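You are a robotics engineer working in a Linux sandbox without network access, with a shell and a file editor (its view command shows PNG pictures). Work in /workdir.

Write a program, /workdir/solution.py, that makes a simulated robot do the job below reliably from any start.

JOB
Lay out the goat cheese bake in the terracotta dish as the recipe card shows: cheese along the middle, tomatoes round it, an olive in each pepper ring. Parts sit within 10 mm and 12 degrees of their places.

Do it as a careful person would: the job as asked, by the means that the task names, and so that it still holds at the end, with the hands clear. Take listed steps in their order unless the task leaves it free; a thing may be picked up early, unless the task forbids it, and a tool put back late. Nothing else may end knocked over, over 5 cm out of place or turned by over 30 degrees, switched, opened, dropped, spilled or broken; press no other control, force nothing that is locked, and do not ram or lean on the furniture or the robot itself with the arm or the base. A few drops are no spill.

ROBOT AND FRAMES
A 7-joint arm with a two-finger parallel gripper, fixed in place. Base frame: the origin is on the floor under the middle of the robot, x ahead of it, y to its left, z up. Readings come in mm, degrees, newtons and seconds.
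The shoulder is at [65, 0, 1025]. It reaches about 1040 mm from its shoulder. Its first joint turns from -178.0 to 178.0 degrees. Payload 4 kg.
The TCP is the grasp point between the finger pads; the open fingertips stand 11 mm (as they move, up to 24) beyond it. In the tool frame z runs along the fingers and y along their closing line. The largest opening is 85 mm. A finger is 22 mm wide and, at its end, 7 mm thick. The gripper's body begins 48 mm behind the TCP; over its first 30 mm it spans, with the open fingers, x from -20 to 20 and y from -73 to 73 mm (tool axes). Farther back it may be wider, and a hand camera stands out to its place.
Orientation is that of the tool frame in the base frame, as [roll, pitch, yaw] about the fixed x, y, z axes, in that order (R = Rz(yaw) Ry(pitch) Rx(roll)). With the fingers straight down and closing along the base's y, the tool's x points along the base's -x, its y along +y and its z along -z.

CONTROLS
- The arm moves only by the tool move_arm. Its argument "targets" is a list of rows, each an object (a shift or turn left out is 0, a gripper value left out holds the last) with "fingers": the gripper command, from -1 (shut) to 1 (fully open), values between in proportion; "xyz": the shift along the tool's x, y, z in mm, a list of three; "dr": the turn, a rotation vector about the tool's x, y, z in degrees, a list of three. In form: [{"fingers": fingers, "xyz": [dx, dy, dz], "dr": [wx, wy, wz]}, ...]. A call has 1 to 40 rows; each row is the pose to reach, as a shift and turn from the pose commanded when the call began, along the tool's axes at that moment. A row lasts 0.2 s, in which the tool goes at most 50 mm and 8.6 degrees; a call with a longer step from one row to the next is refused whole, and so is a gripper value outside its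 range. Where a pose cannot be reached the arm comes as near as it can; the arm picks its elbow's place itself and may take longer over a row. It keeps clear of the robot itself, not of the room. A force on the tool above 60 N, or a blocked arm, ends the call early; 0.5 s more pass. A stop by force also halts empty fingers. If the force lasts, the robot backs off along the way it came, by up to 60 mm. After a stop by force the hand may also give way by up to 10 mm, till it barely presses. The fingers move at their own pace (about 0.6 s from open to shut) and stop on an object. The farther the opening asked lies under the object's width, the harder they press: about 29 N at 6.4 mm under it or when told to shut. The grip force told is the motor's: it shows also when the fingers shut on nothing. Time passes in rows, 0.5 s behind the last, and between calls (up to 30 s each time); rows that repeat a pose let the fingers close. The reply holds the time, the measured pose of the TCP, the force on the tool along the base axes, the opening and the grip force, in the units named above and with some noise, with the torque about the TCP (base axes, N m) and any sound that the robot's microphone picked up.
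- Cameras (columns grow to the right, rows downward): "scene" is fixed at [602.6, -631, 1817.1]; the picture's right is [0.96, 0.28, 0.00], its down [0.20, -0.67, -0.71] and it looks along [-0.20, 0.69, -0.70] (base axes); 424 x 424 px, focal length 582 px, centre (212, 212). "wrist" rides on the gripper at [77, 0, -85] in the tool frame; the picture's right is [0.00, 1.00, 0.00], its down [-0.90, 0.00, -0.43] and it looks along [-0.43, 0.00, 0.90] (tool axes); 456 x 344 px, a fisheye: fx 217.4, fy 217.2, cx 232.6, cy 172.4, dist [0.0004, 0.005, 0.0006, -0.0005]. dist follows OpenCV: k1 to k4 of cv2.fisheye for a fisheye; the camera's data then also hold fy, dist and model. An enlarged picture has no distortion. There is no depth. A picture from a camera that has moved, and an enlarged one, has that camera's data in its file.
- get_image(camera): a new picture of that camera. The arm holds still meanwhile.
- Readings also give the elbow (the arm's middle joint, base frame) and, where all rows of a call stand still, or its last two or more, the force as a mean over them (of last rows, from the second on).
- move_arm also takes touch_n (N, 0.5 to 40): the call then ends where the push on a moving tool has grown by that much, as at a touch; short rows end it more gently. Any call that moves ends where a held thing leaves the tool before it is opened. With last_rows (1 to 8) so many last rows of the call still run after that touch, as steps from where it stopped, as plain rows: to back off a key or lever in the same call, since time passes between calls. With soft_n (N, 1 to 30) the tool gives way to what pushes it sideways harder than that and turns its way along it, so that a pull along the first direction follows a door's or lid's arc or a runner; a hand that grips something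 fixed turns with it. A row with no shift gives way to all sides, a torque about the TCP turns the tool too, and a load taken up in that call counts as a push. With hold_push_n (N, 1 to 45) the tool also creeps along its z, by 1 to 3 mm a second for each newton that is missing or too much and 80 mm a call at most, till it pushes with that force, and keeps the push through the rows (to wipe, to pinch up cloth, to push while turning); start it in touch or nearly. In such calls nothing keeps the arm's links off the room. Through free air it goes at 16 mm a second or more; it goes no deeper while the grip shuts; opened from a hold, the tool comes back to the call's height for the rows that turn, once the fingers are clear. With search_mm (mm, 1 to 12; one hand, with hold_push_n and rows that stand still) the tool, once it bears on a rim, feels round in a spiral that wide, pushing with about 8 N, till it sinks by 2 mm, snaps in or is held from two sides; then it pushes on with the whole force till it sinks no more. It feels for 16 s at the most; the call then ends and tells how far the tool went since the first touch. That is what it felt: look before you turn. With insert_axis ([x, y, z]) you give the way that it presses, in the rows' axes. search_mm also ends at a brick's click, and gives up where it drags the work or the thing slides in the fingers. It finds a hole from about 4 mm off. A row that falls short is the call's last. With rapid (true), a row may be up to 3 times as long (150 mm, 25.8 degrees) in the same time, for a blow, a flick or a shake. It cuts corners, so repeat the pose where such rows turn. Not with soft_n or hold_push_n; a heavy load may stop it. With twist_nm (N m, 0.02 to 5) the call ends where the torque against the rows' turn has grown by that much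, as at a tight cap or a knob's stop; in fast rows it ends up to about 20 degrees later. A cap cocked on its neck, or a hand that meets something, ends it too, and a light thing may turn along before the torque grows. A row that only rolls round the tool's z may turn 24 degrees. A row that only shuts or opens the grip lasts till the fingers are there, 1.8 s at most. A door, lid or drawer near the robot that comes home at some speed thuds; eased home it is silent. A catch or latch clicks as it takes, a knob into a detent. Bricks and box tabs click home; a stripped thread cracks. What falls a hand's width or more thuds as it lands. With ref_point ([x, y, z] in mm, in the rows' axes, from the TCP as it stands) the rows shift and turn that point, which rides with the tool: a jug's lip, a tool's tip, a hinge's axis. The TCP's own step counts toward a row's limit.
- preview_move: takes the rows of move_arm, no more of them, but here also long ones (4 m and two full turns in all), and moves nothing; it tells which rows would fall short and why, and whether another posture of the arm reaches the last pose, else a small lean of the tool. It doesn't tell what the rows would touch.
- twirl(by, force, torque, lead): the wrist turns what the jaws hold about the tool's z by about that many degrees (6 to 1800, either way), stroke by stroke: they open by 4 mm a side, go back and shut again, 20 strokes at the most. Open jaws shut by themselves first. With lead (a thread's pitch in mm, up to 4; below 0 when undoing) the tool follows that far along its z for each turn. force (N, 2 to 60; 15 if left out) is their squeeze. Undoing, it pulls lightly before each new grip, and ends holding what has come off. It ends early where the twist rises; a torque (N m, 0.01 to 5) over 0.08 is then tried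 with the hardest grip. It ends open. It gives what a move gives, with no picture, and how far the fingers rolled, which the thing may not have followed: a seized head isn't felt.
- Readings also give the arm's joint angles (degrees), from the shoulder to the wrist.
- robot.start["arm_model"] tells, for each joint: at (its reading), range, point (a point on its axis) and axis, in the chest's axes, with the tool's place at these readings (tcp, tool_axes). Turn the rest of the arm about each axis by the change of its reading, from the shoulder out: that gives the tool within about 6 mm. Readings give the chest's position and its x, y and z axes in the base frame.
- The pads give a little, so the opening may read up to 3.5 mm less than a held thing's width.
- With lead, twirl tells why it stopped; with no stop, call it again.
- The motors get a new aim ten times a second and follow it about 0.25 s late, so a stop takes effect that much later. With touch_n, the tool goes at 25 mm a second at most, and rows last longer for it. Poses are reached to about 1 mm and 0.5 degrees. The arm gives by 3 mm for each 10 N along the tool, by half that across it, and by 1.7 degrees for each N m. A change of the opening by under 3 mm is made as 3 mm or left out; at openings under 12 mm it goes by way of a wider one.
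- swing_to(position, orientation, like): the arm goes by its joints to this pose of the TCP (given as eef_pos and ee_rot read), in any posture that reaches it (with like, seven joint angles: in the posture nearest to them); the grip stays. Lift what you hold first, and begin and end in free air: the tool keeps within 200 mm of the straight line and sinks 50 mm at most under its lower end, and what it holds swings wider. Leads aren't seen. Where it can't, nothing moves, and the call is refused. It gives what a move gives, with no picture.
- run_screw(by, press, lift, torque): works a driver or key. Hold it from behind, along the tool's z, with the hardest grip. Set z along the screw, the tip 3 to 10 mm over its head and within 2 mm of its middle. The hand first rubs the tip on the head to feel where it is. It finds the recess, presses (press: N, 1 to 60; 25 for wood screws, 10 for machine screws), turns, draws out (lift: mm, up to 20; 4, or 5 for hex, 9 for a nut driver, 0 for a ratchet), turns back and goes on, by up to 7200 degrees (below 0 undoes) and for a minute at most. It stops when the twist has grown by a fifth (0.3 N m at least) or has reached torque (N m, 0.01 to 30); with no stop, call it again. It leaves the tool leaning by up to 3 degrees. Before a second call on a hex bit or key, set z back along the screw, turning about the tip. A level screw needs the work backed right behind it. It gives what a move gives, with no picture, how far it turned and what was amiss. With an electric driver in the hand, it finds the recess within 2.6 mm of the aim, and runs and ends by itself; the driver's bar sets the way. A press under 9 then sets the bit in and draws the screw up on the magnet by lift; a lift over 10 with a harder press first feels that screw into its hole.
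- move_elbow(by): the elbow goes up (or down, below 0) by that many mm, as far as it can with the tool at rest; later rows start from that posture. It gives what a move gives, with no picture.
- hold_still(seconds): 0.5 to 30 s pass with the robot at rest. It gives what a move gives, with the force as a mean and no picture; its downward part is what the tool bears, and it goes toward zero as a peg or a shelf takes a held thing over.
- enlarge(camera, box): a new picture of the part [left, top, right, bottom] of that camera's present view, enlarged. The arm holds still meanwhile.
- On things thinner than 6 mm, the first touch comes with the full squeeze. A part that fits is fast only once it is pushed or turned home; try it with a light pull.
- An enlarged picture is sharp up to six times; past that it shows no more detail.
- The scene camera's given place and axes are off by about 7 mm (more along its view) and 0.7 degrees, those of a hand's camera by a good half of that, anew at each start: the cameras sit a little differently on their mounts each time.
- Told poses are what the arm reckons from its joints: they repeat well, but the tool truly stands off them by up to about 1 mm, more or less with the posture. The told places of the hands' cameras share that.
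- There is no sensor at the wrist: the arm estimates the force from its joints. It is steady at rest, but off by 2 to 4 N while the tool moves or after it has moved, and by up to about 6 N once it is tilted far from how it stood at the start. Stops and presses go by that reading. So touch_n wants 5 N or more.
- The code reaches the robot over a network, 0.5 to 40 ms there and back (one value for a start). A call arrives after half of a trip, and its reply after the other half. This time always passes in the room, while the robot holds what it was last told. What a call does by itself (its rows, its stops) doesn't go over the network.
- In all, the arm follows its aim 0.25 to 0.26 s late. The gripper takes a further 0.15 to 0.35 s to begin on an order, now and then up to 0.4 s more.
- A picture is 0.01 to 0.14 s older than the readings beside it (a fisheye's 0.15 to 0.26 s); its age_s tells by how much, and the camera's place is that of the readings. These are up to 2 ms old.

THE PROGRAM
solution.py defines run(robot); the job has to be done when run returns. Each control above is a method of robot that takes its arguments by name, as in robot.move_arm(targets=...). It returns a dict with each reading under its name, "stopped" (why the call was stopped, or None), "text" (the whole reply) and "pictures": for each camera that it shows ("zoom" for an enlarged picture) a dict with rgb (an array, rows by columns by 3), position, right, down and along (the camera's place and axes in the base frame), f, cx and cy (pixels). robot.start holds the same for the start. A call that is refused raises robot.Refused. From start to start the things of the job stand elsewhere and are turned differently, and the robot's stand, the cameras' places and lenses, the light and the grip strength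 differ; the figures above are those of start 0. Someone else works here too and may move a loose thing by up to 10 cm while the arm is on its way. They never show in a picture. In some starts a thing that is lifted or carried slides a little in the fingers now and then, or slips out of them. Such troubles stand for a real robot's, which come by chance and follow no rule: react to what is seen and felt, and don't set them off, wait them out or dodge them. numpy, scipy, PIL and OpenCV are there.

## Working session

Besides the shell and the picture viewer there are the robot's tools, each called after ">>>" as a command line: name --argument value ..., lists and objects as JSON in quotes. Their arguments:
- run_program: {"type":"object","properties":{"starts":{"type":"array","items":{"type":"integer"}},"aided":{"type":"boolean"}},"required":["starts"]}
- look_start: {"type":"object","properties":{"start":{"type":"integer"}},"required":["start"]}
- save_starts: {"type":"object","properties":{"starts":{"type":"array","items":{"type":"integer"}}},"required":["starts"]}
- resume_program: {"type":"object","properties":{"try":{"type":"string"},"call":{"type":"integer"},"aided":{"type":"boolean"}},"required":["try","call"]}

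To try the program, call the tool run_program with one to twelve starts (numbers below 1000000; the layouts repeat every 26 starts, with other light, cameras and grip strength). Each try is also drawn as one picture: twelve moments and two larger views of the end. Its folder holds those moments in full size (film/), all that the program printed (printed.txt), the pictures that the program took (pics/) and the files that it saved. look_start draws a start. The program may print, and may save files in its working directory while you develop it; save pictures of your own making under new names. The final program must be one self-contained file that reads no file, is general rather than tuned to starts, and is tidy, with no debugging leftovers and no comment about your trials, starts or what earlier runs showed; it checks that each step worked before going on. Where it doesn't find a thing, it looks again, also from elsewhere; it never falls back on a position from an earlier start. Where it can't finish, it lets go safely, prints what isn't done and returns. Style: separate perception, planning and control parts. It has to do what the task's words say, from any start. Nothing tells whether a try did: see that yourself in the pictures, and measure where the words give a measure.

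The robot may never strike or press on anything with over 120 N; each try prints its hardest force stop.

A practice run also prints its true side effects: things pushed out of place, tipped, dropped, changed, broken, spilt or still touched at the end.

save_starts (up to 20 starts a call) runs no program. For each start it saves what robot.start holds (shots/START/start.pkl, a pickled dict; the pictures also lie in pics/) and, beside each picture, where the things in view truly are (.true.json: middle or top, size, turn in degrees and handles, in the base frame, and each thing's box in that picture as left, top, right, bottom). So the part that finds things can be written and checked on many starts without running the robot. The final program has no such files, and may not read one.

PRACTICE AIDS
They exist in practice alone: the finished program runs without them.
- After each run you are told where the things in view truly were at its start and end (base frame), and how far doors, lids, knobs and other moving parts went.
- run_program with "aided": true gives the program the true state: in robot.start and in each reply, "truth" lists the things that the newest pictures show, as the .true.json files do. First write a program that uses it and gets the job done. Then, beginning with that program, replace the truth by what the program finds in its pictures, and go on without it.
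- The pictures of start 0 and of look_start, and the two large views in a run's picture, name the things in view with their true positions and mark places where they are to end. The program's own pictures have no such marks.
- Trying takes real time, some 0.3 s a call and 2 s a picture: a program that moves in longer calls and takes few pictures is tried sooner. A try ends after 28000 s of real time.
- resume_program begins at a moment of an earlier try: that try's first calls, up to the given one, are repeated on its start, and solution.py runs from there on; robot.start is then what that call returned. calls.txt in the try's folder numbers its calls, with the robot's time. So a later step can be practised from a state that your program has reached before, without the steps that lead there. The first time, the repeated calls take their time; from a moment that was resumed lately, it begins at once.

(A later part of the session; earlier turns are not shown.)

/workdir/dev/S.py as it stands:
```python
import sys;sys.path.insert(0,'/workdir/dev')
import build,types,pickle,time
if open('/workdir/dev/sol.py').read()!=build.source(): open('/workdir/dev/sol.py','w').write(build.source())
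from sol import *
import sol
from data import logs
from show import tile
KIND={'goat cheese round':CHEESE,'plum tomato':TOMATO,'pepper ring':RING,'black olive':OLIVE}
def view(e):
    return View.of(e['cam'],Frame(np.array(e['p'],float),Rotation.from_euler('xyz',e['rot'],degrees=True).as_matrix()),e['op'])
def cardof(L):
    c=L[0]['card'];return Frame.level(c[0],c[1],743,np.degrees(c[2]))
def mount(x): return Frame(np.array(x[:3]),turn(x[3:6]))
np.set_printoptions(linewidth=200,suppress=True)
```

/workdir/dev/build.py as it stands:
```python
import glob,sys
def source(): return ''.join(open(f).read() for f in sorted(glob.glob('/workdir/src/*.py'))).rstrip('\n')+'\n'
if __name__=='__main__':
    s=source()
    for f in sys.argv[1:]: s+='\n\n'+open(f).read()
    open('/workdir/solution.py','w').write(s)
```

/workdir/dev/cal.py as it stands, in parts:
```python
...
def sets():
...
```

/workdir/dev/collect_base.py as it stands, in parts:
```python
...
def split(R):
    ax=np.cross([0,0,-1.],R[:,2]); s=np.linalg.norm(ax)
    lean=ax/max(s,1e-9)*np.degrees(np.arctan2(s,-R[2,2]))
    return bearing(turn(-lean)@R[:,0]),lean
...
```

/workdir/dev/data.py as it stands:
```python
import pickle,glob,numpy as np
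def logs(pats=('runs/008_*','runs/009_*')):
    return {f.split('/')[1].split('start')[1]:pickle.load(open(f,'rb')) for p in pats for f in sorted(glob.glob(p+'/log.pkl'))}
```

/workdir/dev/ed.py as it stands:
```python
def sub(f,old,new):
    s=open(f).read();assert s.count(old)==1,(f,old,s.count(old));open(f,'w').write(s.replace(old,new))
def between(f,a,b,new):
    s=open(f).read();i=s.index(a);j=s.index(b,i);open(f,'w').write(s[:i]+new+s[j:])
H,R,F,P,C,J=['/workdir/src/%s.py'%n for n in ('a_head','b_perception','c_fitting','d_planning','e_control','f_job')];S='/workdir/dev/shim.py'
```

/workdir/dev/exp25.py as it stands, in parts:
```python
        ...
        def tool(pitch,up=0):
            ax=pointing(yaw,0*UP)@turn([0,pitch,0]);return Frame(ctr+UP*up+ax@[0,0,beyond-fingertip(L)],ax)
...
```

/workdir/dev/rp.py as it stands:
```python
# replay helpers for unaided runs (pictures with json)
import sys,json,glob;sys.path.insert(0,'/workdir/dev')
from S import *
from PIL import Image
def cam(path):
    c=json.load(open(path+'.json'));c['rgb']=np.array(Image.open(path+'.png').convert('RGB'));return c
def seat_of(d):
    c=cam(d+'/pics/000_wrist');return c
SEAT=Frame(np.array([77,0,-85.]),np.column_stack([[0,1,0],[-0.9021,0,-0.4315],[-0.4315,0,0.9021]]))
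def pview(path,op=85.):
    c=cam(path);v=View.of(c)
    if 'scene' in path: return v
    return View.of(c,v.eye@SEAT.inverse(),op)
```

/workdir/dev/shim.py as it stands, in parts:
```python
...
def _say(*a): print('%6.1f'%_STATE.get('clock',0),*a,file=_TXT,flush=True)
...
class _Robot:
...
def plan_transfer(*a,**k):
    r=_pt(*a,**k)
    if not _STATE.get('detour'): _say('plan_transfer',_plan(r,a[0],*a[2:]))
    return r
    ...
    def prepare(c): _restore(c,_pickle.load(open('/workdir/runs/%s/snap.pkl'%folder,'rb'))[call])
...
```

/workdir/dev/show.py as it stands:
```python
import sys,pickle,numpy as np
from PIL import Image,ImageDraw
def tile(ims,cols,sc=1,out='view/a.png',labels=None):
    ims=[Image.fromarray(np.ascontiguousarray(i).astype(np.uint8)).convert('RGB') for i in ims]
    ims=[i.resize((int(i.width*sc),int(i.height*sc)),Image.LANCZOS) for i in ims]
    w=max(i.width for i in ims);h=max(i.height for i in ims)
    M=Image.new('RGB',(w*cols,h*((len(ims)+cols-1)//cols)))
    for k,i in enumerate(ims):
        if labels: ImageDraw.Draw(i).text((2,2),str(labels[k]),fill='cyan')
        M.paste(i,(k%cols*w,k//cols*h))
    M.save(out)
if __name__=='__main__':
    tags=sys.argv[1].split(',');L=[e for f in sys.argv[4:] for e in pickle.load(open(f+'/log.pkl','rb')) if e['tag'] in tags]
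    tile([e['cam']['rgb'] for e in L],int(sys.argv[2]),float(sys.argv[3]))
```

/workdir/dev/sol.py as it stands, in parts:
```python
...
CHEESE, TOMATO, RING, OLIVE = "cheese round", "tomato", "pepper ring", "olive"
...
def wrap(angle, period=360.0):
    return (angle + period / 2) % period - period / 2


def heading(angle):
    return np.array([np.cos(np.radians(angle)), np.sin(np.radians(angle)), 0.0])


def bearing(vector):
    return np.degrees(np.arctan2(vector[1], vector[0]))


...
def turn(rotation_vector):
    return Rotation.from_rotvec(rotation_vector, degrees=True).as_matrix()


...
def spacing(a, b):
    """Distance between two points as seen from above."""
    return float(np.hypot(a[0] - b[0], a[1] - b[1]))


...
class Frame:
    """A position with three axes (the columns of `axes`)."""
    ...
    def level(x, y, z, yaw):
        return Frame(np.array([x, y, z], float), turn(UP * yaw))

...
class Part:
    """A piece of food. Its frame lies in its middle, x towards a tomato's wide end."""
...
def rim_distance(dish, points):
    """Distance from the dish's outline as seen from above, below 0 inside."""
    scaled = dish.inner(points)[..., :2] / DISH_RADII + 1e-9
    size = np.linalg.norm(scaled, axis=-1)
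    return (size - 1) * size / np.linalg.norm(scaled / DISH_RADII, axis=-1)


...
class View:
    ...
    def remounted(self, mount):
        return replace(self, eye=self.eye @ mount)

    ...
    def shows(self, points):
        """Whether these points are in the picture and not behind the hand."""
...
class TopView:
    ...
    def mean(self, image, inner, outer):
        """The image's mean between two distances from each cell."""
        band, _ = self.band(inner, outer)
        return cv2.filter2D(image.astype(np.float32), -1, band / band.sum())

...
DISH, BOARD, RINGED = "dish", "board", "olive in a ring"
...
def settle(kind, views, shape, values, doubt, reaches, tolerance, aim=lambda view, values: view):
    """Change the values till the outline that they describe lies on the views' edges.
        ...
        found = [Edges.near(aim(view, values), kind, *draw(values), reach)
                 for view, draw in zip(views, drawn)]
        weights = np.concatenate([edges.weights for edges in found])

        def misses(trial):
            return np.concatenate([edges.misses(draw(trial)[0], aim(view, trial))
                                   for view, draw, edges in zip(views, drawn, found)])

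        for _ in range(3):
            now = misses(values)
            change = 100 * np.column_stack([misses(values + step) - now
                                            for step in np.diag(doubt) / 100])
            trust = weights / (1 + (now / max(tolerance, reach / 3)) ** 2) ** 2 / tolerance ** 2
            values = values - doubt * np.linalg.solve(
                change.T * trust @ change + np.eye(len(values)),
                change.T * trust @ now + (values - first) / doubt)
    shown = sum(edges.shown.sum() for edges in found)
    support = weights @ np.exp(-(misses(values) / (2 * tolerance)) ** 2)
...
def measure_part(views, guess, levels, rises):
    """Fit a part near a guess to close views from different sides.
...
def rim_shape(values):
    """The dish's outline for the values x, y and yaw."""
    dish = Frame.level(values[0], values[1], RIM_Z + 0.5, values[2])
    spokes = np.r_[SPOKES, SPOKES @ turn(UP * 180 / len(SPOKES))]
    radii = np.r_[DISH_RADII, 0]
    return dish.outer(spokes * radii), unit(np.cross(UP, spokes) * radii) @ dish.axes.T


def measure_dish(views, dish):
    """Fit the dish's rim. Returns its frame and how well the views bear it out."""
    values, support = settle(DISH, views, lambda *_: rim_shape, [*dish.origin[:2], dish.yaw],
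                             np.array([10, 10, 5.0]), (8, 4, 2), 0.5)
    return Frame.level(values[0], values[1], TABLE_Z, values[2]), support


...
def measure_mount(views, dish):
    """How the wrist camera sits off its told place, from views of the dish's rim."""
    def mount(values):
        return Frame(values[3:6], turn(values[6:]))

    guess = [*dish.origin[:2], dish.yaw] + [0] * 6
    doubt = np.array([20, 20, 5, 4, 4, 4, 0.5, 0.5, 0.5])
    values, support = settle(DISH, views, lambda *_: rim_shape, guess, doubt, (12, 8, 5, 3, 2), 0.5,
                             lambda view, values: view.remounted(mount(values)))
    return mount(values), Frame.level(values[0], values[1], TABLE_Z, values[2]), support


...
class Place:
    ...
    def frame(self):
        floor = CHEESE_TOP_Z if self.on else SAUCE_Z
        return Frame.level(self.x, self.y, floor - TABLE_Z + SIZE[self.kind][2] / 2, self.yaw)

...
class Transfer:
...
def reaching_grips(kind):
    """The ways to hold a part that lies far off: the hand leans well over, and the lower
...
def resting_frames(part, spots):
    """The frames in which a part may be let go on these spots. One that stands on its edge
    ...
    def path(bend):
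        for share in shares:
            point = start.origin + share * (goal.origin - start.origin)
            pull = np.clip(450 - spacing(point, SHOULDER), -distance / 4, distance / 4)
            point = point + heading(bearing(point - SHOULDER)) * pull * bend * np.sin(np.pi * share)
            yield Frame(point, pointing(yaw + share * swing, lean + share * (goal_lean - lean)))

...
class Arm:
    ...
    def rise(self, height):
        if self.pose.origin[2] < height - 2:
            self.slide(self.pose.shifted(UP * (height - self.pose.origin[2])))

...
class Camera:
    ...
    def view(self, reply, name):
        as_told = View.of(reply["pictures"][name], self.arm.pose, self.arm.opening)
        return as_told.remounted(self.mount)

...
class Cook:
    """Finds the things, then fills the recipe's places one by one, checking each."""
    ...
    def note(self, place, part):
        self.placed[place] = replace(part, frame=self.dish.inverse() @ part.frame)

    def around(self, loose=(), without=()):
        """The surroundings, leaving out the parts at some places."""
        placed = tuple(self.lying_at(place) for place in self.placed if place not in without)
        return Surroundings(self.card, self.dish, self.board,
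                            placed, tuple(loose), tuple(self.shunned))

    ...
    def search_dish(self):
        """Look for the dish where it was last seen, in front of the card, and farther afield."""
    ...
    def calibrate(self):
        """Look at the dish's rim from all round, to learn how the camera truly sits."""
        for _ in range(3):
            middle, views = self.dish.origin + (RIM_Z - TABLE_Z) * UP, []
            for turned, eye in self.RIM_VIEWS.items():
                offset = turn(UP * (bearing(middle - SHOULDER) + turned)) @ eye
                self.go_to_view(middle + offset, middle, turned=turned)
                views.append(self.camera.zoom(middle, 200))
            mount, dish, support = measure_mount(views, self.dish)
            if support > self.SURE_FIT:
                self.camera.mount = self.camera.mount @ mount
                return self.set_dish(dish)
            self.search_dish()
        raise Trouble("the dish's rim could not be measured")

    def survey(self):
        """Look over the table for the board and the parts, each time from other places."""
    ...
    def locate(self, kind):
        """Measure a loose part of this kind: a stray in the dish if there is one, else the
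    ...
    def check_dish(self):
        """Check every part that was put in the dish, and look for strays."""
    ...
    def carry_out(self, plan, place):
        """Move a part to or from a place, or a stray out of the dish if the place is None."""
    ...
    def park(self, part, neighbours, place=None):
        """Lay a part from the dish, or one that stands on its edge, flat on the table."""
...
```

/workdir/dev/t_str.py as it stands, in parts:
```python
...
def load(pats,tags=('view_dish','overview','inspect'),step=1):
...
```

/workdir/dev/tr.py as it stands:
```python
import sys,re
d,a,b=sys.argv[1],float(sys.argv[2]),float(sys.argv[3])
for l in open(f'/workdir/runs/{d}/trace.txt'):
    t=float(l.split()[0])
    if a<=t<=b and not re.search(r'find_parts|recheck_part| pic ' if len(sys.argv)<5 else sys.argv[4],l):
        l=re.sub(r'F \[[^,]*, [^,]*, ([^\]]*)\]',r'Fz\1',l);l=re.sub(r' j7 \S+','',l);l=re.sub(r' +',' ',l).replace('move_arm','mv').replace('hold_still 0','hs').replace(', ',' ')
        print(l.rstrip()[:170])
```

```bash
cd /workdir && export OMP_NUM_THREADS=1 OPENBLAS_NUM_THREADS=1; cat > dev/cal3.py <<'E'
import sys;sys.path.insert(0,'/workdir/dev')
from cal import *
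def mm(views,dish,reaches,doubt=(20,20,5,4,4,4,.5,.5,.5)):
    mount=lambda values: Frame(values[3:6], turn(values[6:]))
    v,s=settle(DISH,views,lambda *_: rim_shape,[*dish[:3]]+[0]*6,np.array(doubt,float),reaches,0.5,lambda view, values: view.remounted(mount(values)))
    return v,s
def A(v,d): return mm(v,d,(12,8,5,3,2))
def C(v,d): return mm(v,d,(12,12,12,8,8,8,5,5,3,2))
def B(v,d):
    r=mm(v,d,(16,12,12),(20,20,5,.01,.01,.01,.001,.001,.001));return A(v,r[0])
def B2(v,d):
    r=mm(v,d,(16,12,8));return A(v,r[0])
def E(v,d): return mm(v,d,(20,16,12,12,8,8,5,5,3,2))
SCH=dict(A=A,B=B,B2=B2,C=C,E=E)
if __name__=='__main__':
    rng=np.random.default_rng(0);out={k:[] for k in SCH};T={k:0 for k in SCH}
    for name,(Z,t) in list(sets().items())[::2]:
        views=[pview(z) for z in Z]
        for k in range(2):
            d=t+np.r_[rng.normal(0,5,2),rng.uniform(-3,3)]
            for s,f in SCH.items():
                t0=time.process_time();v,sup=f(views,d);T[s]+=time.process_time()-t0
                out[s].append([spacing(v,t),abs(wrap(v[2]-t[2],180)),sup])
    for s in SCH:
        a=np.array(out[s]);print(s,'%.2fs'%(T[s]/len(a)),'pos',np.percentile(a[:,0],[50,90,97,100]).round(1),'yaw',np.percentile(a[:,1],[50,90,97,100]).round(2),'sup',np.percentile(a[:,2],[0,3,10,50]).round(2),a[:,2].mean().round(3))
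E
time python3 dev/cal3.py
```

```text
A 0.12s pos [ 1.1  2.2  4.1 10.2] yaw [0.42 0.8  1.91 2.98] sup [0.27 0.41 0.49 0.66] 0.631
B 0.21s pos [1.1 1.7 2.3 2.5] yaw [0.36 0.56 0.8  0.8 ] sup [0.5  0.51 0.53 0.66] 0.653
B2 0.21s pos [1.1 1.7 2.3 2.4] yaw [0.36 0.56 0.8  0.8 ] sup [0.5  0.51 0.53 0.66] 0.653
C 0.26s pos [1.1 1.7 2.3 2.4] yaw [0.36 0.56 0.8  0.81] sup [0.5  0.51 0.53 0.66] 0.653
E 0.26s pos [1.1 1.7 2.3 2.4] yaw [0.36 0.56 0.8  0.81] sup [0.5  0.51 0.53 0.66] 0.653
real	1m32.520s
user	1m32.154s
sys	0m0.140s
```

```bash
cd /workdir && export OMP_NUM_THREADS=1 OPENBLAS_NUM_THREADS=1; cat > dev/cal4.py <<'E'
import sys;sys.path.insert(0,'/workdir/dev')
from cal3 import *
rng=np.random.default_rng(1);out=[]
for name,(Z,t) in list(sets().items())[1::2]:
    views=[pview(z) for z in Z]
    for k in range(2):
        a=rng.uniform(0,360);d=t+np.r_[heading(a)[:2]*(15,25)[k],rng.choice([-1,1])*(5,10)[k]]
        v,sup=E(views,d);out.append([k,spacing(v,t),abs(wrap(v[2]-t[2],180)),sup])
A=np.array(out)
for k in (0,1):
    a=A[A[:,0]==k][:,1:];print('pos',np.percentile(a[:,0],[50,90,97,100]).round(1),'yaw',np.percentile(a[:,1],[50,90,97,100]).round(2),'sup',np.percentile(a[:,2],[0,3,10,50]).round(2))
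E
python3 dev/cal4.py; python3 - <<'E'
import glob,re,numpy as np
R=[]
for f in glob.glob('/workdir/runs/0[3-7]*/trace.txt'):
    L=open(f).read().split('\n');S=[]
    for a,b in zip(L,L[1:]):
        if 'view_dish' in a and 'measure_dish' in b: S.append(float(b.split('sup ')[1]))
    if len(S)>8: R.append((np.median(S),np.sort(S)[1],f.split('/')[-2]))
print(sorted(R)[:6])
E
```

```text
pos [1.  1.5 1.9 2.1] yaw [0.3  0.53 0.58 0.64] sup [0.53 0.54 0.57 0.68]
pos [ 1.1  2.1  3.4 13.8] yaw [0.32 0.66 1.5  2.01] sup [0.18 0.32 0.54 0.67]
[(np.float64(0.65), np.float64(0.63), '030_start10'), (np.float64(0.72), np.float64(0.7), '045_start40'), (np.float64(0.74), np.float64(0.7), '061_start26'), (np.float64(0.74), np.float64(0.72), '045_start39'), (np.float64(0.755), np.float64(0.7), '045_start46'), (np.float64(0.76), np.float64(0.74), '030_start1')]
```

```bash
cd /workdir && export OMP_NUM_THREADS=1 OPENBLAS_NUM_THREADS=1; python3 - <<'E'
import sys;sys.path.insert(0,'/workdir/dev')
from ed import *
sub(F,'''    values, support = settle(DISH, views, lambda *_: rim_shape, guess, doubt, (12, 8, 5, 3, 2), 0.5,
''','''    reaches = (20, 16, 12, 12, 8, 8, 5, 5, 3, 2)
    values, support = settle(DISH, views, lambda *_: rim_shape, guess, doubt, reaches, 0.5,
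''')
sub(J,'''        for _ in range(3):
            middle, views = self.dish''','''        for least_support in (self.SURE_FIT, self.SURE_FIT, self.FAINT_FIT):
            middle, views = self.dish''')
sub(J,'''            if support > self.SURE_FIT:
                self.camera.mount''','''            if support > least_support:
                self.camera.mount''')
E
cat > dev/cal5.py <<'E'
import sys;sys.path.insert(0,'/workdir/dev')
from S import *
import glob
rng=np.random.default_rng(1)
SCH={'A':(8,4,2),'B':(12,8,8,4,4,2)};out={k:[] for k in SCH};tr={k:[] for k in SCH}
for f in sorted(glob.glob('/workdir/runs/0[3-7]*/log.pkl')):
    try: L=pickle.load(open(f,'rb'))
    except Exception: continue
    for tag,res in (('view_dish',out),('transfer',tr)):
        Es=[e for e in L if e['tag']==tag and e.get('truth')]
        if tag=='view_dish': Es=[e for e in Es if e['box'][2]-e['box'][0]>230]
        for e in Es[::3]:
            T=[t for t in e['truth'] if 'dish' in t['name']]
            if not T or 'mount' not in e: continue
            t=np.r_[T[0]['centre'][:2],T[0]['yaw']];v=view(e).remounted(mount(e['mount']))
            d=t+(np.r_[rng.normal(0,3.5,2),rng.uniform(-3,3)] if tag=='view_dish' else np.r_[rng.normal(0,1,2),0])
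            for k,r in SCH.items():
                x,s=settle(DISH,[v],lambda *_:rim_shape,d,np.array([10,10,5.]),r,.5)
                rim,_=rim_shape(x);shown=v.shows(rim)
                ok=s>min(.38,.76*shown.mean()) and np.abs(rim_distance(Frame.level(*d[:2],740,d[2]),rim[shown])).mean()<4
                res[k].append([spacing(x,t),abs(wrap(x[2]-t[2],180)),s,ok])
for res in (out,tr):
  for k in SCH:
    a=np.array(res[k]);print(k,len(a),'pos',np.percentile(a[:,0],[50,90,97,100]).round(1),'yaw',np.percentile(a[:,1],[50,90,97,100]).round(2),'sup',np.percentile(a[:,2],[0,3,10,50]).round(2),'ok',a[:,3].mean().round(3))
E
python3 dev/cal5.py
```

```text
A 533 pos [ 1.2  2.7  4.7 12.3] yaw [0.4  0.99 2.55 4.45] sup [0.1  0.29 0.42 0.87] ok 0.784
B 533 pos [1.1 1.7 2.4 3. ] yaw [0.37 0.58 0.91 1.96] sup [0.63 0.72 0.78 0.88] ok 0.749
A 337 pos [ 1.4  5.8  9.2 11.4] yaw [0.5  2.82 3.87 4.71] sup [0.26 0.34 0.38 0.61] ok 1.0
B 337 pos [ 1.4  7.3  9.7 11.5] yaw [0.51 3.04 4.3  5.05] sup [0.29 0.35 0.38 0.61] ok 1.0
```

```bash
cd /workdir && export OMP_NUM_THREADS=1 OPENBLAS_NUM_THREADS=1; python3 - <<'E'
import sys;sys.path.insert(0,'/workdir/dev')
from ed import *
sub(F,"np.array([10, 10, 5.0]), (8, 4, 2), 0.5)","np.array([10, 10, 5.0]), (12, 8, 8, 4, 4, 2), 0.5)")
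E
sed -n '405,446p' runs/073_start67/calls.txt | tr '\n' ';'; echo; python3 dev/tr.py 074_start67 997 1034 | cut -c1-150; python3 - <<'E'
import sys;sys.path.insert(0,'/workdir/dev')
from rp import *
d='/workdir/runs/073_start67/pics/'
for n in ('456_zoom','458_zoom','462_zoom'):
    v=pview(d+n);print(n,v.tool.origin.round(1),v.tool.axes[:,1].round(2),v.tool.axes[:,2].round(2),round(bearing(v.tool.axes[:,1])))
p=measure_part([pview(d+'456_zoom'),pview(d+'458_zoom')],Part(OLIVE,Frame.level(795,2,748.6,0)),[740],np.arange(-6,10,3));print(p.centre,p.frame.yaw,p.score)
E
```

```text
405 619.8 s get_image;406 619.8 s enlarge;407 621.3 s move_arm;408 621.4 s enlarge;409 625.3 s move_arm;410 625.4 s get_image;411 625.4 s enlarge;412 626.9 s move_arm;413 627.0 s enlarge;414 633.1 s move_arm;415 634.3 s move_elbow;416 635.4 s move_arm;417 635.4 s enlarge;418 638.6 s move_arm;419 640.3 s move_arm;420 641.3 s hold_still;421 642.9 s move_arm;422 644.2 s move_arm;423 645.5 s move_arm;424 646.5 s hold_still;425 648.0 s move_arm;426 652.8 s move_arm;427 652.8 s enlarge;428 652.8 s enlarge;429 654.6 s move_arm;430 654.6 s enlarge;431 659.4 s move_arm;432 659.4 s get_image;433 660.5 s move_arm;434 665.1 s move_arm;435 668.4 s move_arm;436 668.4 s get_image;437 671.6 s move_arm;438 671.6 s get_image;439 673.9 s move_arm;440 674.0 s get_image;441 676.3 s move_arm;442 676.3 s get_image;443 690.0 s move_arm;444 690.0 s enlarge;445 690.1 s enlarge;446 691.8 s move_arm;
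 997.4 #637 mv 15 [713.2 1.3 844.6] Fz0.9 op 85.1/85.0 g 0.1
 999.0 #640 mv 5 [712.5 -71.4 845.3] Fz1.1 op 85.1/85.0 g 0.1
 999.0 measure_part olive [797.3 2.1 748.6] yaw 69 tilt 0 sc 0.49 | err [ 2.3 0.1 -0.4] dyaw 22 truetilt 75
 999.0 plan_transfer w 17.3 open 25.3 cost 8.0/49.0 pick tilt 24 tw -101 put tilt 24 tw -64 room -4.0 13.2 nb 0
 999.0 plan_detour 4 w 21.8 open 37.8 cost 6.9/19.3 pick tilt 8 tw -54 put tilt 8 tw 48 room 6.2 25.2 nb 0
1004.5 #642 mv 13 [793.2 7.0 828.3] Fz1.9 op 37.6/37.8 g 0.0
1005.5 #643 move_elbow 0 [794.1 6.6 829.2] Fz2.1 op 37.6/37.8 g 0.0
1006.7 #644 mv 3 [793.9 6.8 825.8] Fz2.2 op 37.6/37.8 g 0.0
1009.8 #646 mv 13 T [797.7 0.8 771.6] Fz1.1 op 37.6/37.8 g 0.0
1011.4 #647 mv 3 [797.8 0.8 771.7] Fz1.1 op 20.1/17.6 g 4.5 HELD [-5.7 -0. 20.1] yaw 103 tilt 76
1012.4 #648 hs [797.8 0.8 771.7] Fz1.0 op 20.1/17.6 g 4.5 HELD [-5.7 -0. 20.1] yaw 103 tilt 76
1013.9 #649 mv 5 [798.1 0.4 779.7] Fz-0.2 op 20.1/17.6 g 4.1 HELD [-6.2 -0.1 20. ] yaw 103 tilt 76
1015.4 #650 mv 5 [797.6 0.6 835.0] Fz0.6 op 20.1/17.6 g 4.5 HELD [-5.8 -0.3 20.4] yaw 103 tilt 76
1020.0 #651 mv 20 [635.4 139.2 835.0] Fz-0.2 op 19.5/17.6 g 4.8 HELD [-6.7 0.2 20.3] yaw 102 tilt 77
1021.3 #652 mv 4 [622.5 149.9 834.2] Fz-0.1 op 19.5/17.6 g 4.7 HELD [-6.2 0.1 20.5] yaw 103 tilt 76
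1024.8 #653 mv 15 T [623.6 149.5 783.9] Fz1.5 op 19.5/17.6 g 4.7 HELD [-7.2 -0.5 20.1] yaw 103 tilt 76
1026.1 #654 mv 3 [623.6 149.5 784.0] Fz1.4 op 24.1/24.0 g 0.0
1027.2 #655 hs [623.6 149.5 784.0] Fz1.6 op 24.1/24.0 g 0.1
1028.7 #656 mv 5 [620.3 144.6 823.6] Fz-0.4 op 24.1/24.0 g 0.1
1029.8 #657 mv 3 [620.2 144.8 853.4] Fz-0.2 op 24.1/24.0 g 0.0
1032.9 #658 mv 13 [366.7 317.5 946.9] Fz0.1 op 84.8/85.0 g 0.1
1032.9 measure_dish [412.8 366.6] -41.9 | err [ 2.8 -1.4] -1.9 sup 0.87
456_zoom [715.6   0.8 845.6] [-0. -1.  0.] [ 0. -0. -1.] -90
458_zoom [716.6 -72.4 843.7] [-0. -1.  0.] [-0. -0. -1.] -90
462_zoom [792.7   7.3 825.9] [-0.74 -0.67 -0.  ] [ 0.09 -0.1  -0.99] -138
[798.3169236   -3.14818637 748.6       ] 58.62865400294715 0.6036964664397294
```

```bash
cd /workdir && cat > dev/r2.py <<'E'
def _prep(c):
    c.card=Frame.level(573.2,473.4,743,43.06)
    c.arm.rise(1075);c.search_dish();c.calibrate()
    for pl in c.places[:-1]: c.note(pl,Part(pl.kind,c.dish@pl.frame,0.6))
    c.survey();c.check_dish()
    for k,x,y,z in ((CHEESE,359,145,750),(RING,655,194,757),(OLIVE,620,150,760.6),(CHEESE,533,94,762),(RING,263,211,745),(OLIVE,430,90,748.6),(CHEESE,740,184,750),(RING,666,-60,757),(OLIVE,795,2,748.6)):
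        c.vacated.append(Part(k,Frame.level(x,y,z,0)))
Cook.prepare=_prep;_STATE['resume']=1
E
python3 dev/build.py dev/shim.py dev/r2.py
```

```text
(no output)
```

>>> resume_program --try "073_start67" --call 430 --aided true

```text
start 67: the program ran to its end; ended at 799 s after 96 calls; force stops 0; side effects: none; picture: runs/075_start67/film.png
truly, at the start (base frame, mm): terracotta dish middle [410.0, 368.0, 762.0], turned -40.0 degrees; plum tomato middle [94.0, 617.0, 760.0], turned 38.0 degrees; plum tomato middle [146.0, 544.0, 760.0], turned 45.0 degrees; plum tomato middle [164.0, 666.0, 760.0], turned 42.0 degrees; plum tomato middle [216.0, 592.0, 760.0], turned 29.0 degrees; plum tomato middle [233.0, 715.0, 760.0], turned 30.0 degrees; plum tomato middle [285.0, 642.0, 760.0], turned 44.0 degrees; goat cheese round middle [359.0, 145.0, 750.0], turned -34.0 degrees; pepper ring middle [655.0, 194.0, 757.0], turned 106.0 degrees; black olive middle [620.0, 150.0, 760.0], turned -101.0 degrees; goat cheese round middle [533.0, 94.0, 762.0], turned -153.0 degrees; pepper ring middle [263.0, 211.0, 745.0], turned 123.0 degrees; black olive middle [430.0, 90.0, 748.0], turned 116.0 degrees; goat cheese round middle [740.0, 184.0, 750.0], turned 14.0 degrees; pepper ring middle [666.0, -60.0, 757.0], turned -160.0 degrees; black olive middle [795.0, 2.0, 749.0], turned 47.0 degrees
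truly, at the end (base frame, mm): terracotta dish middle [410.0, 368.0, 762.0], turned -40.0 degrees; plum tomato middle [436.0, 281.0, 768.0], turned -24.0 degrees; plum tomato middle [386.0, 453.0, 768.0], turned -24.0 degrees; plum tomato middle [498.0, 360.0, 768.0], turned -57.0 degrees; plum tomato middle [449.0, 417.0, 768.0], turned -40.0 degrees; plum tomato middle [371.0, 320.0, 768.0], turned -41.0 degrees; plum tomato middle [320.0, 376.0, 768.0], turned -57.0 degrees; goat cheese round middle [409.0, 368.0, 761.0], turned -59.0 degrees; pepper ring middle [364.0, 404.0, 776.0], turned 141.0 degrees; black olive middle [367.0, 406.0, 780.0], turned -41.0 degrees; goat cheese round middle [457.0, 330.0, 761.0], turned -164.0 degrees; pepper ring middle [410.0, 367.0, 776.0], turned 127.0 degrees; black olive middle [411.0, 368.0, 780.0], turned 139.0 degrees; goat cheese round middle [367.0, 406.0, 761.0], turned 49.0 degrees; pepper ring middle [456.0, 328.0, 776.0], turned -111.0 degrees; black olive middle [455.0, 329.0, 779.0], turned -35.0 degrees
The bake is laid out.
```

```bash
cd /workdir; python3 dev/tr.py 075_start67 690 800 | cut -c1-160; grep measure_mount runs/075_start67/trace.txt
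```

```text
 690.5 #22 mv 9 [620.7 6.4 1086.2] Fz-0.1 op 84.8/85.0 g 0.1
 705.7 #24 mv 16 [364.0 319.5 948.7] Fz0.6 op 84.8/85.0 g 0.0
 705.7 measure_dish [410.4 368.5] -39.8 | err [0.4 0.5] 0.2 sup 0.74
 707.5 #27 mv 6 [437.0 249.8 948.0] Fz1.5 op 84.8/85.0 g 0.1
 707.5 ==== FILL olive at (60 0) in the dish after call 28
 713.2 #29 mv 19 [891.9 51.5 819.3] Fz0.9 op 84.8/85.0 g 0.1
 714.8 #32 mv 5 [896.0 -21.6 820.4] Fz-0.3 op 84.8/85.0 g 0.1
 714.8 measure_part olive [974.5 56.8 748.6] yaw 115 tilt 0 sc 0.84 | err [ 0.5 -0.2 0.6] dyaw 4 truetilt 125
 714.8 plan_transfer NONE
 714.8 plan_detour 4 w 21.8 open 37.8 cost 9.4/24.3 pick tilt 40 tw -11 put tilt 40 tw 60 room 10.4 6.4 nb 0
 717.5 #34 mv 3 [896.3 -22.3 828.2] Fz0.0 op 84.8/85.0 g 0.0
 719.5 #35 mv 7 [931.8 60.9 828.9] Fz-0.8 op 38.0/37.8 g 0.0
 720.8 #36 move_elbow 0 [931.8 60.7 829.1] Fz-0.4 op 38.0/37.8 g 0.1
 722.0 #37 mv 3 [930.9 60.4 808.7] Fz1.7 op 38.0/37.8 g 0.1
 725.1 #39 mv 13 T [966.8 57.6 766.8] Fz-0.1 op 38.0/37.8 g 0.1
 726.7 #40 mv 3 [966.8 57.5 766.7] Fz-0.2 op 20.8/17.6 g 6.5 HELD [-6.5 -0.1 19. ] yaw -64 tilt 124
 727.7 #41 hs [966.8 57.6 766.8] Fz-0.3 op 20.8/17.6 g 6.0 HELD [-6.5 -0. 19. ] yaw -64 tilt 124
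 729.0 #42 mv 4 [966.8 57.7 775.8] Fz-1.2 op 20.8/17.6 g 5.6 HELD [-6.5 0.1 19.1] yaw -64 tilt 124
 730.5 #43 mv 5 [966.9 56.9 829.9] Fz-0.4 op 20.8/17.6 g 6.1 HELD [-6.7 0.3 19.1] yaw -64 tilt 124
 735.3 #44 mv 21 [736.1 176.6 830.6] Fz0.5 op 20.8/17.6 g 6.0 HELD [-6.3 0.2 19. ] yaw -64 tilt 124
 737.2 #45 move_elbow 0 [735.6 176.7 830.6] Fz-0.3 op 20.8/17.6 g 6.3 HELD [-6.5 -0.1 18.8] yaw -64 tilt 124
 741.4 #46 mv 18 T [736.1 177.2 767.1] Fz-1.2 op 20.8/17.6 g 6.0 HELD [-6.3 0. 19.6] yaw -64 tilt 124
 742.7 #47 mv 3 [736.1 177.2 767.1] Fz-1.1 op 24.8/25.3 g 0.2
 743.7 #48 hs [736.1 177.2 767.1] Fz-1.2 op 24.8/25.3 g 0.1
 745.2 #49 mv 5 [723.3 155.0 798.1] Fz-1.4 op 24.8/25.3 g 0.0
 746.5 #50 mv 4 [723.4 155.4 853.1] Fz-1.3 op 24.8/25.3 g 0.1
 750.3 #51 mv 16 [362.8 317.0 947.0] Fz0.3 op 84.8/85.0 g 0.1
 750.3 measure_dish [410.2 368.1] -39.8 | err [0.2 0.1] 0.2 sup 0.91
 752.1 #54 mv 6 [435.8 249.5 947.5] Fz0.3 op 84.8/85.0 g 0.0
 752.1 RESULT olive at (60 0) in the dish None
 752.1 ==== FILL olive at (-60 0) in the dish after call 55
 755.2 #56 mv 8 [318.1 345.3 870.5] Fz0.9 op 84.8/85.0 g 0.0
 756.8 #59 mv 5 [377.8 300.3 870.6] Fz-0.3 op 84.8/85.0 g 0.1
 756.8 measure_part olive [367.1 406. 779.9] yaw 140 tilt 0 sc 0.86 | err [ 0.1 0. -0.1] dyaw 1 truetilt 0
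 756.8 RESULT olive at (-60 0) in the dish [2.9 0.2]
 756.8 ==== FILL olive at (60 0) in the dish after call 60
 760.4 #61 mv 13 [665.8 164.7 839.9] Fz-0.3 op 84.8/85.0 g 0.0
 762.0 #64 mv 5 [684.9 93.7 839.1] Fz-0.5 op 84.8/85.0 g 0.1
 762.0 measure_part olive [739.8 182.6 748.6] yaw -1 tilt 0 sc 0.83 | err [ 0.8 -1.4 0.6] dyaw 3 truetilt 125
 762.0 plan_transfer w 17.6 open 33.6 cost 0.0/4.2 pick tilt 0 tw -17 put tilt 0 tw -77 room 22.9 5.1 nb 0
 764.2 #66 mv 6 [739.8 182.7 828.1] Fz0.5 op 34.0/33.6 g 0.0
 765.3 #67 mv 3 [739.7 182.3 824.4] Fz0.8 op 34.0/33.6 g 0.1
 768.5 #69 mv 13 T [740.1 182.7 770.3] Fz1.9 op 34.0/33.6 g 0.1
 770.2 #70 mv 3 [740.1 182.7 770.3] Fz2.2 op 16.5/13.4 g 8.3 HELD [-1.1 -0.3 21.3] yaw 0 tilt 126
 771.3 #71 hs [740.1 182.7 770.4] Fz2.2 op 16.5/13.4 g 7.7 HELD [-0.1 -0.3 21.4] yaw 0 tilt 126
 772.8 #72 mv 5 [740.0 183.2 778.2] Fz-0.7 op 15.8/13.4 g 8.3 HELD [ 0. 0.2 21.2] yaw 0 tilt 126
 774.3 #73 mv 5 [739.8 182.2 833.2] Fz-0.4 op 15.8/13.4 g 8.4 HELD [ 0.2 0.2 21.2] yaw 0 tilt 126
 778.0 #74 mv 16 [456.2 328.6 832.3] Fz1.3 op 16.5/13.4 g 7.3 HELD [-0.5 -0.2 21.3] yaw 1 tilt 126
 779.4 #75 move_elbow 0 [456.1 328.7 831.5] Fz-0.1 op 16.5/13.4 g 7.9 HELD [-0.4 -0.1 21.5] yaw 1 tilt 126
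 779.4 measure_dish [410.3 368.1] -39.8 | err [0.3 0.1] 0.2 sup 0.93
 781.7 #77 mv 9 T [455.7 327.7 808.1] Fz1.9 op 16.5/13.4 g 7.6 HELD [ 0.1 -0.4 21.1] yaw 1 tilt 126
 783.3 #78 mv 3 [455.7 327.7 808.1] Fz1.9 op 20.5/21.0 g 0.1
 784.3 #79 hs [455.7 327.7 808.1] Fz2.0 op 20.5/21.0 g 0.1
 785.8 #80 mv 5 [456.2 328.2 847.6] Fz0.4 op 20.5/21.0 g 0.0
 786.9 #81 mv 3 [456.2 327.9 853.1] Fz0.0 op 20.5/21.0 g 0.1
 791.1 #82 mv 18 [363.3 318.6 947.9] Fz0.0 op 85.1/85.0 g 0.0
 791.1 measure_dish [410.6 367.9] -39.8 | err [ 0.6 -0.1] 0.2 sup 0.91
 792.9 #85 mv 6 [436.1 249.5 948.1] Fz-0.6 op 85.1/85.0 g 0.0
 792.9 RESULT olive at (60 0) in the dish [5.8 3. ]
 792.9 ==== FILL olive at (60 0) in the dish after call 86
 795.7 #87 mv 5 [396.3 279.9 875.8] Fz-0.6 op 85.1/85.0 g 0.1
 797.3 #90 mv 5 [443.8 221.9 876.1] Fz0.3 op 85.1/85.0 g 0.0
 797.3 measure_part olive [455.5 328.5 779.9] yaw 140 tilt 0 sc 0.67 | err [ 0.5 -0.5 0.9] dyaw -5 truetilt 125
 797.3 RESULT olive at (60 0) in the dish [1.1 0.2]
 798.8 #92 mv 3 [443.8 221.9 903.4] Fz0.1 op 85.1/85.0 g 0.1
 798.8 END worst 3.0 5.0 : c3/0 c1/0 c1/0 t2/0 t2/0 t2/0 t1/0 t2/0 t1/1 p3/0 p1/0 p1/0 o3/1 o1/1 o1/5r125
 798.8 cpu 19.582441782
 678.2 measure_mount [-5.5  2.9 -0.8] [-0.27 -0.14 -0.33] [410.3 367.6] -39.8 | err [ 0.3 -0.4] 0.2 sup 0.70
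```

```bash
cd /workdir && cat > dev/r3.py <<'E'
def _work(c):
    c.prepare()
    for kind in (CHEESE,TOMATO,RING):
        try:
            _say('==== FAR',kind)
            part,nb=c.locate(kind)
            far=[(f,0) for f in resting_frames(part,[np.array([965,110,740.])])]
            plan=plan_transfer(part,reaching_grips(kind),far,c.around(nb))
            if plan.cost==np.inf: continue
            c.carry_out(plan,None)
            _say('==== BACK',kind)
            c.park(*c.locate(kind))
            c.locate(kind)
        except Trouble as t: _say('TROUBLE',t)
Cook.work=_work
E
python3 dev/build.py dev/shim.py dev/r3.py
```

```text
(no output)
```

>>> run_program --starts '[41]' --aided true

```text
start 41: the program ran to its end; ended at 262 s after 148 calls; force stops 0; side effects: none; picture: runs/076_start41/film.png
truly, at the start (base frame, mm): terracotta dish middle [410.0, 368.0, 762.0], turned -40.0 degrees; plum tomato middle [94.0, 617.0, 760.0], turned 38.0 degrees; plum tomato middle [146.0, 544.0, 760.0], turned 45.0 degrees; plum tomato middle [164.0, 666.0, 760.0], turned 42.0 degrees; plum tomato middle [216.0, 592.0, 760.0], turned 29.0 degrees; plum tomato middle [233.0, 715.0, 760.0], turned 30.0 degrees; plum tomato middle [285.0, 642.0, 760.0], turned 44.0 degrees; goat cheese round middle [359.0, 145.0, 750.0], turned -34.0 degrees; pepper ring middle [655.0, 194.0, 757.0], turned 106.0 degrees; black olive middle [620.0, 150.0, 760.0], turned -101.0 degrees; goat cheese round middle [533.0, 94.0, 762.0], turned -153.0 degrees; pepper ring middle [263.0, 211.0, 745.0], turned 123.0 degrees; black olive middle [430.0, 90.0, 748.0], turned 116.0 degrees; goat cheese round middle [740.0, 184.0, 750.0], turned 14.0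 degrees; pepper ring middle [666.0, -60.0, 757.0], turned -160.0 degrees; black olive middle [795.0, 2.0, 749.0], turned 47.0 degrees
truly, at the end (base frame, mm): terracotta dish middle [410.0, 368.0, 762.0], turned -40.0 degrees; plum tomato middle [94.0, 617.0, 760.0], turned 38.0 degrees; plum tomato middle [146.0, 544.0, 760.0], turned 45.0 degrees; plum tomato middle [164.0, 666.0, 760.0], turned 42.0 degrees; plum tomato middle [233.0, 715.0, 760.0], turned 30.0 degrees; plum tomato middle [285.0, 642.0, 760.0], turned 44.0 degrees; goat cheese round middle [359.0, 145.0, 750.0], turned -34.0 degrees; pepper ring middle [655.0, 194.0, 757.0], turned 106.0 degrees; black olive middle [620.0, 150.0, 760.0], turned -101.0 degrees; goat cheese round middle [533.0, 94.0, 762.0], turned -153.0 degrees; pepper ring middle [263.0, 213.0, 745.0], turned 133.0 degrees; black olive middle [430.0, 90.0, 748.0], turned 116.0 degrees; goat cheese round middle [739.0, 185.0, 750.0], turned 15.0 degrees; pepper ring middle [666.0, -60.0, 757.0], turned -160.0 degrees; black olive middle [795.0, 2.0, 749.0], turned 47.0 degrees; prep board middle [621.0, 32.0, 746.0], turned -52.0 degrees
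Not done: cheese round at (-60, 0) in the dish; cheese round at (0, 0) in the dish; cheese round at (60, 0) in the dish; tomato at (-74, 51) in the dish; tomato at (74, 51) in the dish; tomato at (0, 61) in the dish; tomato at (-74, -51) in the dish; tomato at (74, -51) in the dish; tomato at (0, -61) in the dish; pepper ring at (-60, 0) in the dish; pepper ring at (0, 0) in the dish; pepper ring at (60, 0) in the dish; olive at (-60, 0) in the dish; olive at (0, 0) in the dish; olive at (60, 0) in the dish
```

```bash
cd /workdir; python3 dev/tr.py 076_start41 40 270 'find_parts|recheck_part| pic |hold_still|move_elbow' | grep -E "====|plan|TROUBLE|HELD|measure_part| T |stopped" | cut -c1-150
```

```text
 55.1 measure_part cheese [738. 183.2 750. ] yaw 0 tilt 0 sc 0.85 | err [-2. -0.8 0. ] dyaw 0 truetilt 0
 55.1 plan_transfer w 48.0 open 64.0 cost 8.0/12.4 pick tilt 40 tw 59 put tilt 40 tw -9 room 16.9 7.1 nb 2
 65.3 #33 mv 14 T [735.3 177.8 764.5] Fz-0.2 op 64.0/64.0 g 0.1
 66.8 #34 mv 3 [735.4 177.6 765.0] Fz0.7 op 47.2/45.0 g 6.0 HELD [-4.1 -0.1 16.2] yaw -45 tilt 0
 69.2 #36 mv 4 [735.3 178.3 772.9] Fz-1.7 op 47.2/45.0 g 5.7 HELD [-3.8 -0.2 16.3] yaw -45 tilt 0
 70.7 #37 mv 5 [735.2 177.4 827.8] Fz0.0 op 47.2/45.0 g 5.8 HELD [-3.7 0. 16.2] yaw -45 tilt 0
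 75.2 #38 mv 20 [958.6 109.2 828.8] Fz-2.3 op 47.2/45.0 g 6.1 HELD [-3.9 -0.9 16.1] yaw -45 tilt 0
 81.0 #40 mv 18 T [958.9 110.5 764.8] Fz-1.2 op 47.2/45.0 g 6.8 HELD [-4.1 -0.5 15.9] yaw -45 tilt 0
 85.0 ==== BACK cheese round
 90.0 measure_part cheese [964.2 110.7 750. ] yaw 0 tilt 0 sc 0.82 | err [-1.8 -0.3 0. ] dyaw 0 truetilt 0
 90.0 plan_transfer w 48.0 open 64.0 cost 8.0/12.4 pick tilt 40 tw -9 put tilt 40 tw 59 room 16.9 7.1 nb 13
 98.1 #54 mv 13 T [957.9 110.7 765.2] Fz-0.2 op 64.4/64.0 g 0.0
 99.8 #55 mv 3 [957.9 110.6 765.5] Fz-0.2 op 47.2/45.0 g 10.4 HELD [-3.8 -0.5 17.1] yaw -45 tilt 0
 102.1 #57 mv 4 [958.2 111.1 773.2] Fz-1.3 op 47.2/45.0 g 10.1 HELD [-3.8 -1. 16.7] yaw -45 tilt 0
 103.6 #58 mv 5 [957.5 110.1 827.7] Fz-0.9 op 47.2/45.0 g 9.7 HELD [-3.6 -1. 17.5] yaw -45 tilt 0
 108.1 #59 mv 20 [735.0 177.8 827.5] Fz-0.4 op 47.2/45.0 g 9.8 HELD [-3.8 -0.1 17.1] yaw -45 tilt 0
 114.3 #61 mv 18 T [735.2 177.9 765.6] Fz1.3 op 47.2/45.0 g 10.1 HELD [-3.9 -0.2 17.1] yaw -45 tilt 0
 126.4 measure_part cheese [737.4 185. 750. ] yaw 0 tilt 0 sc 0.89 | err [-1.6 -0. 0. ] dyaw 0 truetilt 0
 126.4 ==== FAR tomato
 134.4 measure_part tomato [215.1 592. 760.5] yaw 28 tilt 0 sc 0.71 | err [-0.9 0. 0.5] dyaw -1 truetilt 0
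 134.4 plan_transfer w 38.5 open 54.5 cost 8.0/12.5 pick tilt 40 tw -66 put tilt 40 tw -9 room 13.6 18.8 nb 4
 146.1 #82 mv 14 T [209.6 588.6 772.9] Fz0.0 op 54.2/54.5 g 0.1
 148.1 #83 mv 3 [209.4 588.6 773.1] Fz0.6 op 34.3/31.9 g 9.8 HELD [-2.7 0. 14.8] yaw 2 tilt 0
 150.6 #85 mv 5 [209.3 588.2 780.8] Fz-0.6 op 34.3/31.9 g 9.5 HELD [-2.3 -0.3 14.8] yaw 2 tilt 0
 152.1 #86 mv 5 [209.3 589.3 832.4] Fz-1.1 op 34.3/31.9 g 9.7 HELD [-2.1 -0.2 14.4] yaw 2 tilt 0
 156.6 #87 mv 20 [596.4 343.5 830.8] Fz-1.7 op 34.3/31.9 g 10.2 HELD [-2.6 -0.9 14.4] yaw 2 tilt 1
 161.6 #88 mv 21 [959.4 112.4 829.1] Fz-2.2 op 34.3/31.9 g 9.8 HELD [-1.9 -0.6 14.2] yaw 2 tilt 0
 167.2 #90 mv 18 T [957.3 109.9 769.1] Fz-2.8 op 34.3/31.9 g 9.7 HELD [-2.5 -0. 15. ] yaw 2 tilt 0
 171.4 ==== BACK tomato
 177.7 measure_part tomato [964. 110.8 760.5] yaw 2 tilt 0 sc 0.60 | err [-1. 0.8 4.5] dyaw 1 truetilt 0
 177.7 plan_transfer w 38.5 open 54.5 cost 8.0/12.1 pick tilt 40 tw -6 put tilt 40 tw -9 room 42.3 18.8 nb 12 NUDGE
 184.3 #104 mv 13 T [956.5 110.9 772.9] Fz-1.7 op 54.9/54.5 g 0.0
 186.3 #105 mv 3 [956.5 110.9 773.0] Fz-2.1 op 34.3/31.9 g 9.9 HELD [-4.4 -0.9 18.5] yaw 0 tilt 0
 188.4 #107 mv 3 [956.7 110.9 773.8] Fz-2.7 op 34.3/31.9 g 10.6 HELD [-4.4 -0.9 18.2] yaw 0 tilt 0
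 189.7 #108 mv 4 T [957.4 110.3 772.9] Fz0.2 op 34.3/31.9 g 10.6 HELD [-4.3 -0.6 18.5] yaw -0 tilt 1
 190.8 #109 mv 3 T [958.1 110.3 772.8] Fz2.3 op 34.3/31.9 g 9.9 HELD [-4.1 -0.6 18.6] yaw 0 tilt 0
 200.3 measure_part tomato [966.1 111.5 760.5] yaw 1 tilt 0 sc 0.60 | err [-0.9 0.5 4.5] dyaw 1 truetilt 0
 200.3 ==== FAR pepper ring
 208.4 measure_part pepper [261.8 210.4 745. ] yaw 0 tilt 0 sc 0.92 | err [-1.2 -0.6 0. ] dyaw 0 truetilt 0
 208.4 plan_transfer w 41.0 open 57.0 cost 8.0/13.2 pick tilt 40 tw 114 put tilt 40 tw -9 room 15.0 6.9 nb 1
 220.6 #129 mv 13 T [265.2 204.5 766.4] Fz1.1 op 57.0/57.0 g 0.1
 222.1 #130 mv 3 [265.1 204.4 766.6] Fz3.7 op 38.8/36.4 g 10.7 HELD [-9. 0. 20.6] yaw 3 tilt 0
 224.6 #132 mv 5 [265.8 205.3 774.0] Fz0.2 op 38.8/36.4 g 11.0 HELD [-8.9 -0.5 21.2] yaw 3 tilt 0
 226.1 #133 mv 5 [264.6 203.6 829.0] Fz1.1 op 38.8/36.4 g 9.9 HELD [-8.5 0. 21.6] yaw 3 tilt 0
 230.6 #134 mv 20 [699.2 144.8 828.1] Fz0.6 op 38.5/36.4 g 9.9 HELD [-8.8 -0.8 20.3] yaw 7 tilt 18
 234.1 #135 mv 15 [958.5 109.5 829.1] Fz-1.1 op 38.5/36.4 g 10.4 HELD [-8.7 -0.5 20.3] yaw 10 tilt 0
 238.8 #137 mv 18 T [959.6 109.4 792.3] Fz-1.2 op 38.5/36.4 g 8.6 stopped in row 13: the force on the tool changed by as much HELD [-6.9 -0.5 18.1] ya
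 240.1 #138 mv 4 [958.6 109.0 800.0] Fz-2.2 op 38.5/36.4 g 8.9 HELD [-6.7 -0.9 17.9] yaw 13 tilt 3
 241.4 #139 mv 4 [959.5 109.8 829.2] Fz-2.6 op 38.5/36.4 g 8.1 HELD [-6.8 -1.1 18.1] yaw 13 tilt 3
 245.9 #140 mv 20 [524.8 170.5 830.8] Fz1.3 op 38.5/36.4 g 8.5 HELD [-7. 0.2 18.5] yaw 16 tilt 16
 249.4 #141 mv 15 [265.1 207.6 830.5] Fz0.1 op 38.5/36.4 g 8.6 HELD [-7.8 0. 18.9] yaw 13 tilt 2
 256.2 #143 mv 19 T [265.1 207.1 765.7] Fz0.4 op 38.5/36.4 g 8.2 HELD [-7.6 0.3 19.4] yaw 13 tilt 2
 260.0 TROUBLE something is in the way of the pepper ring
```

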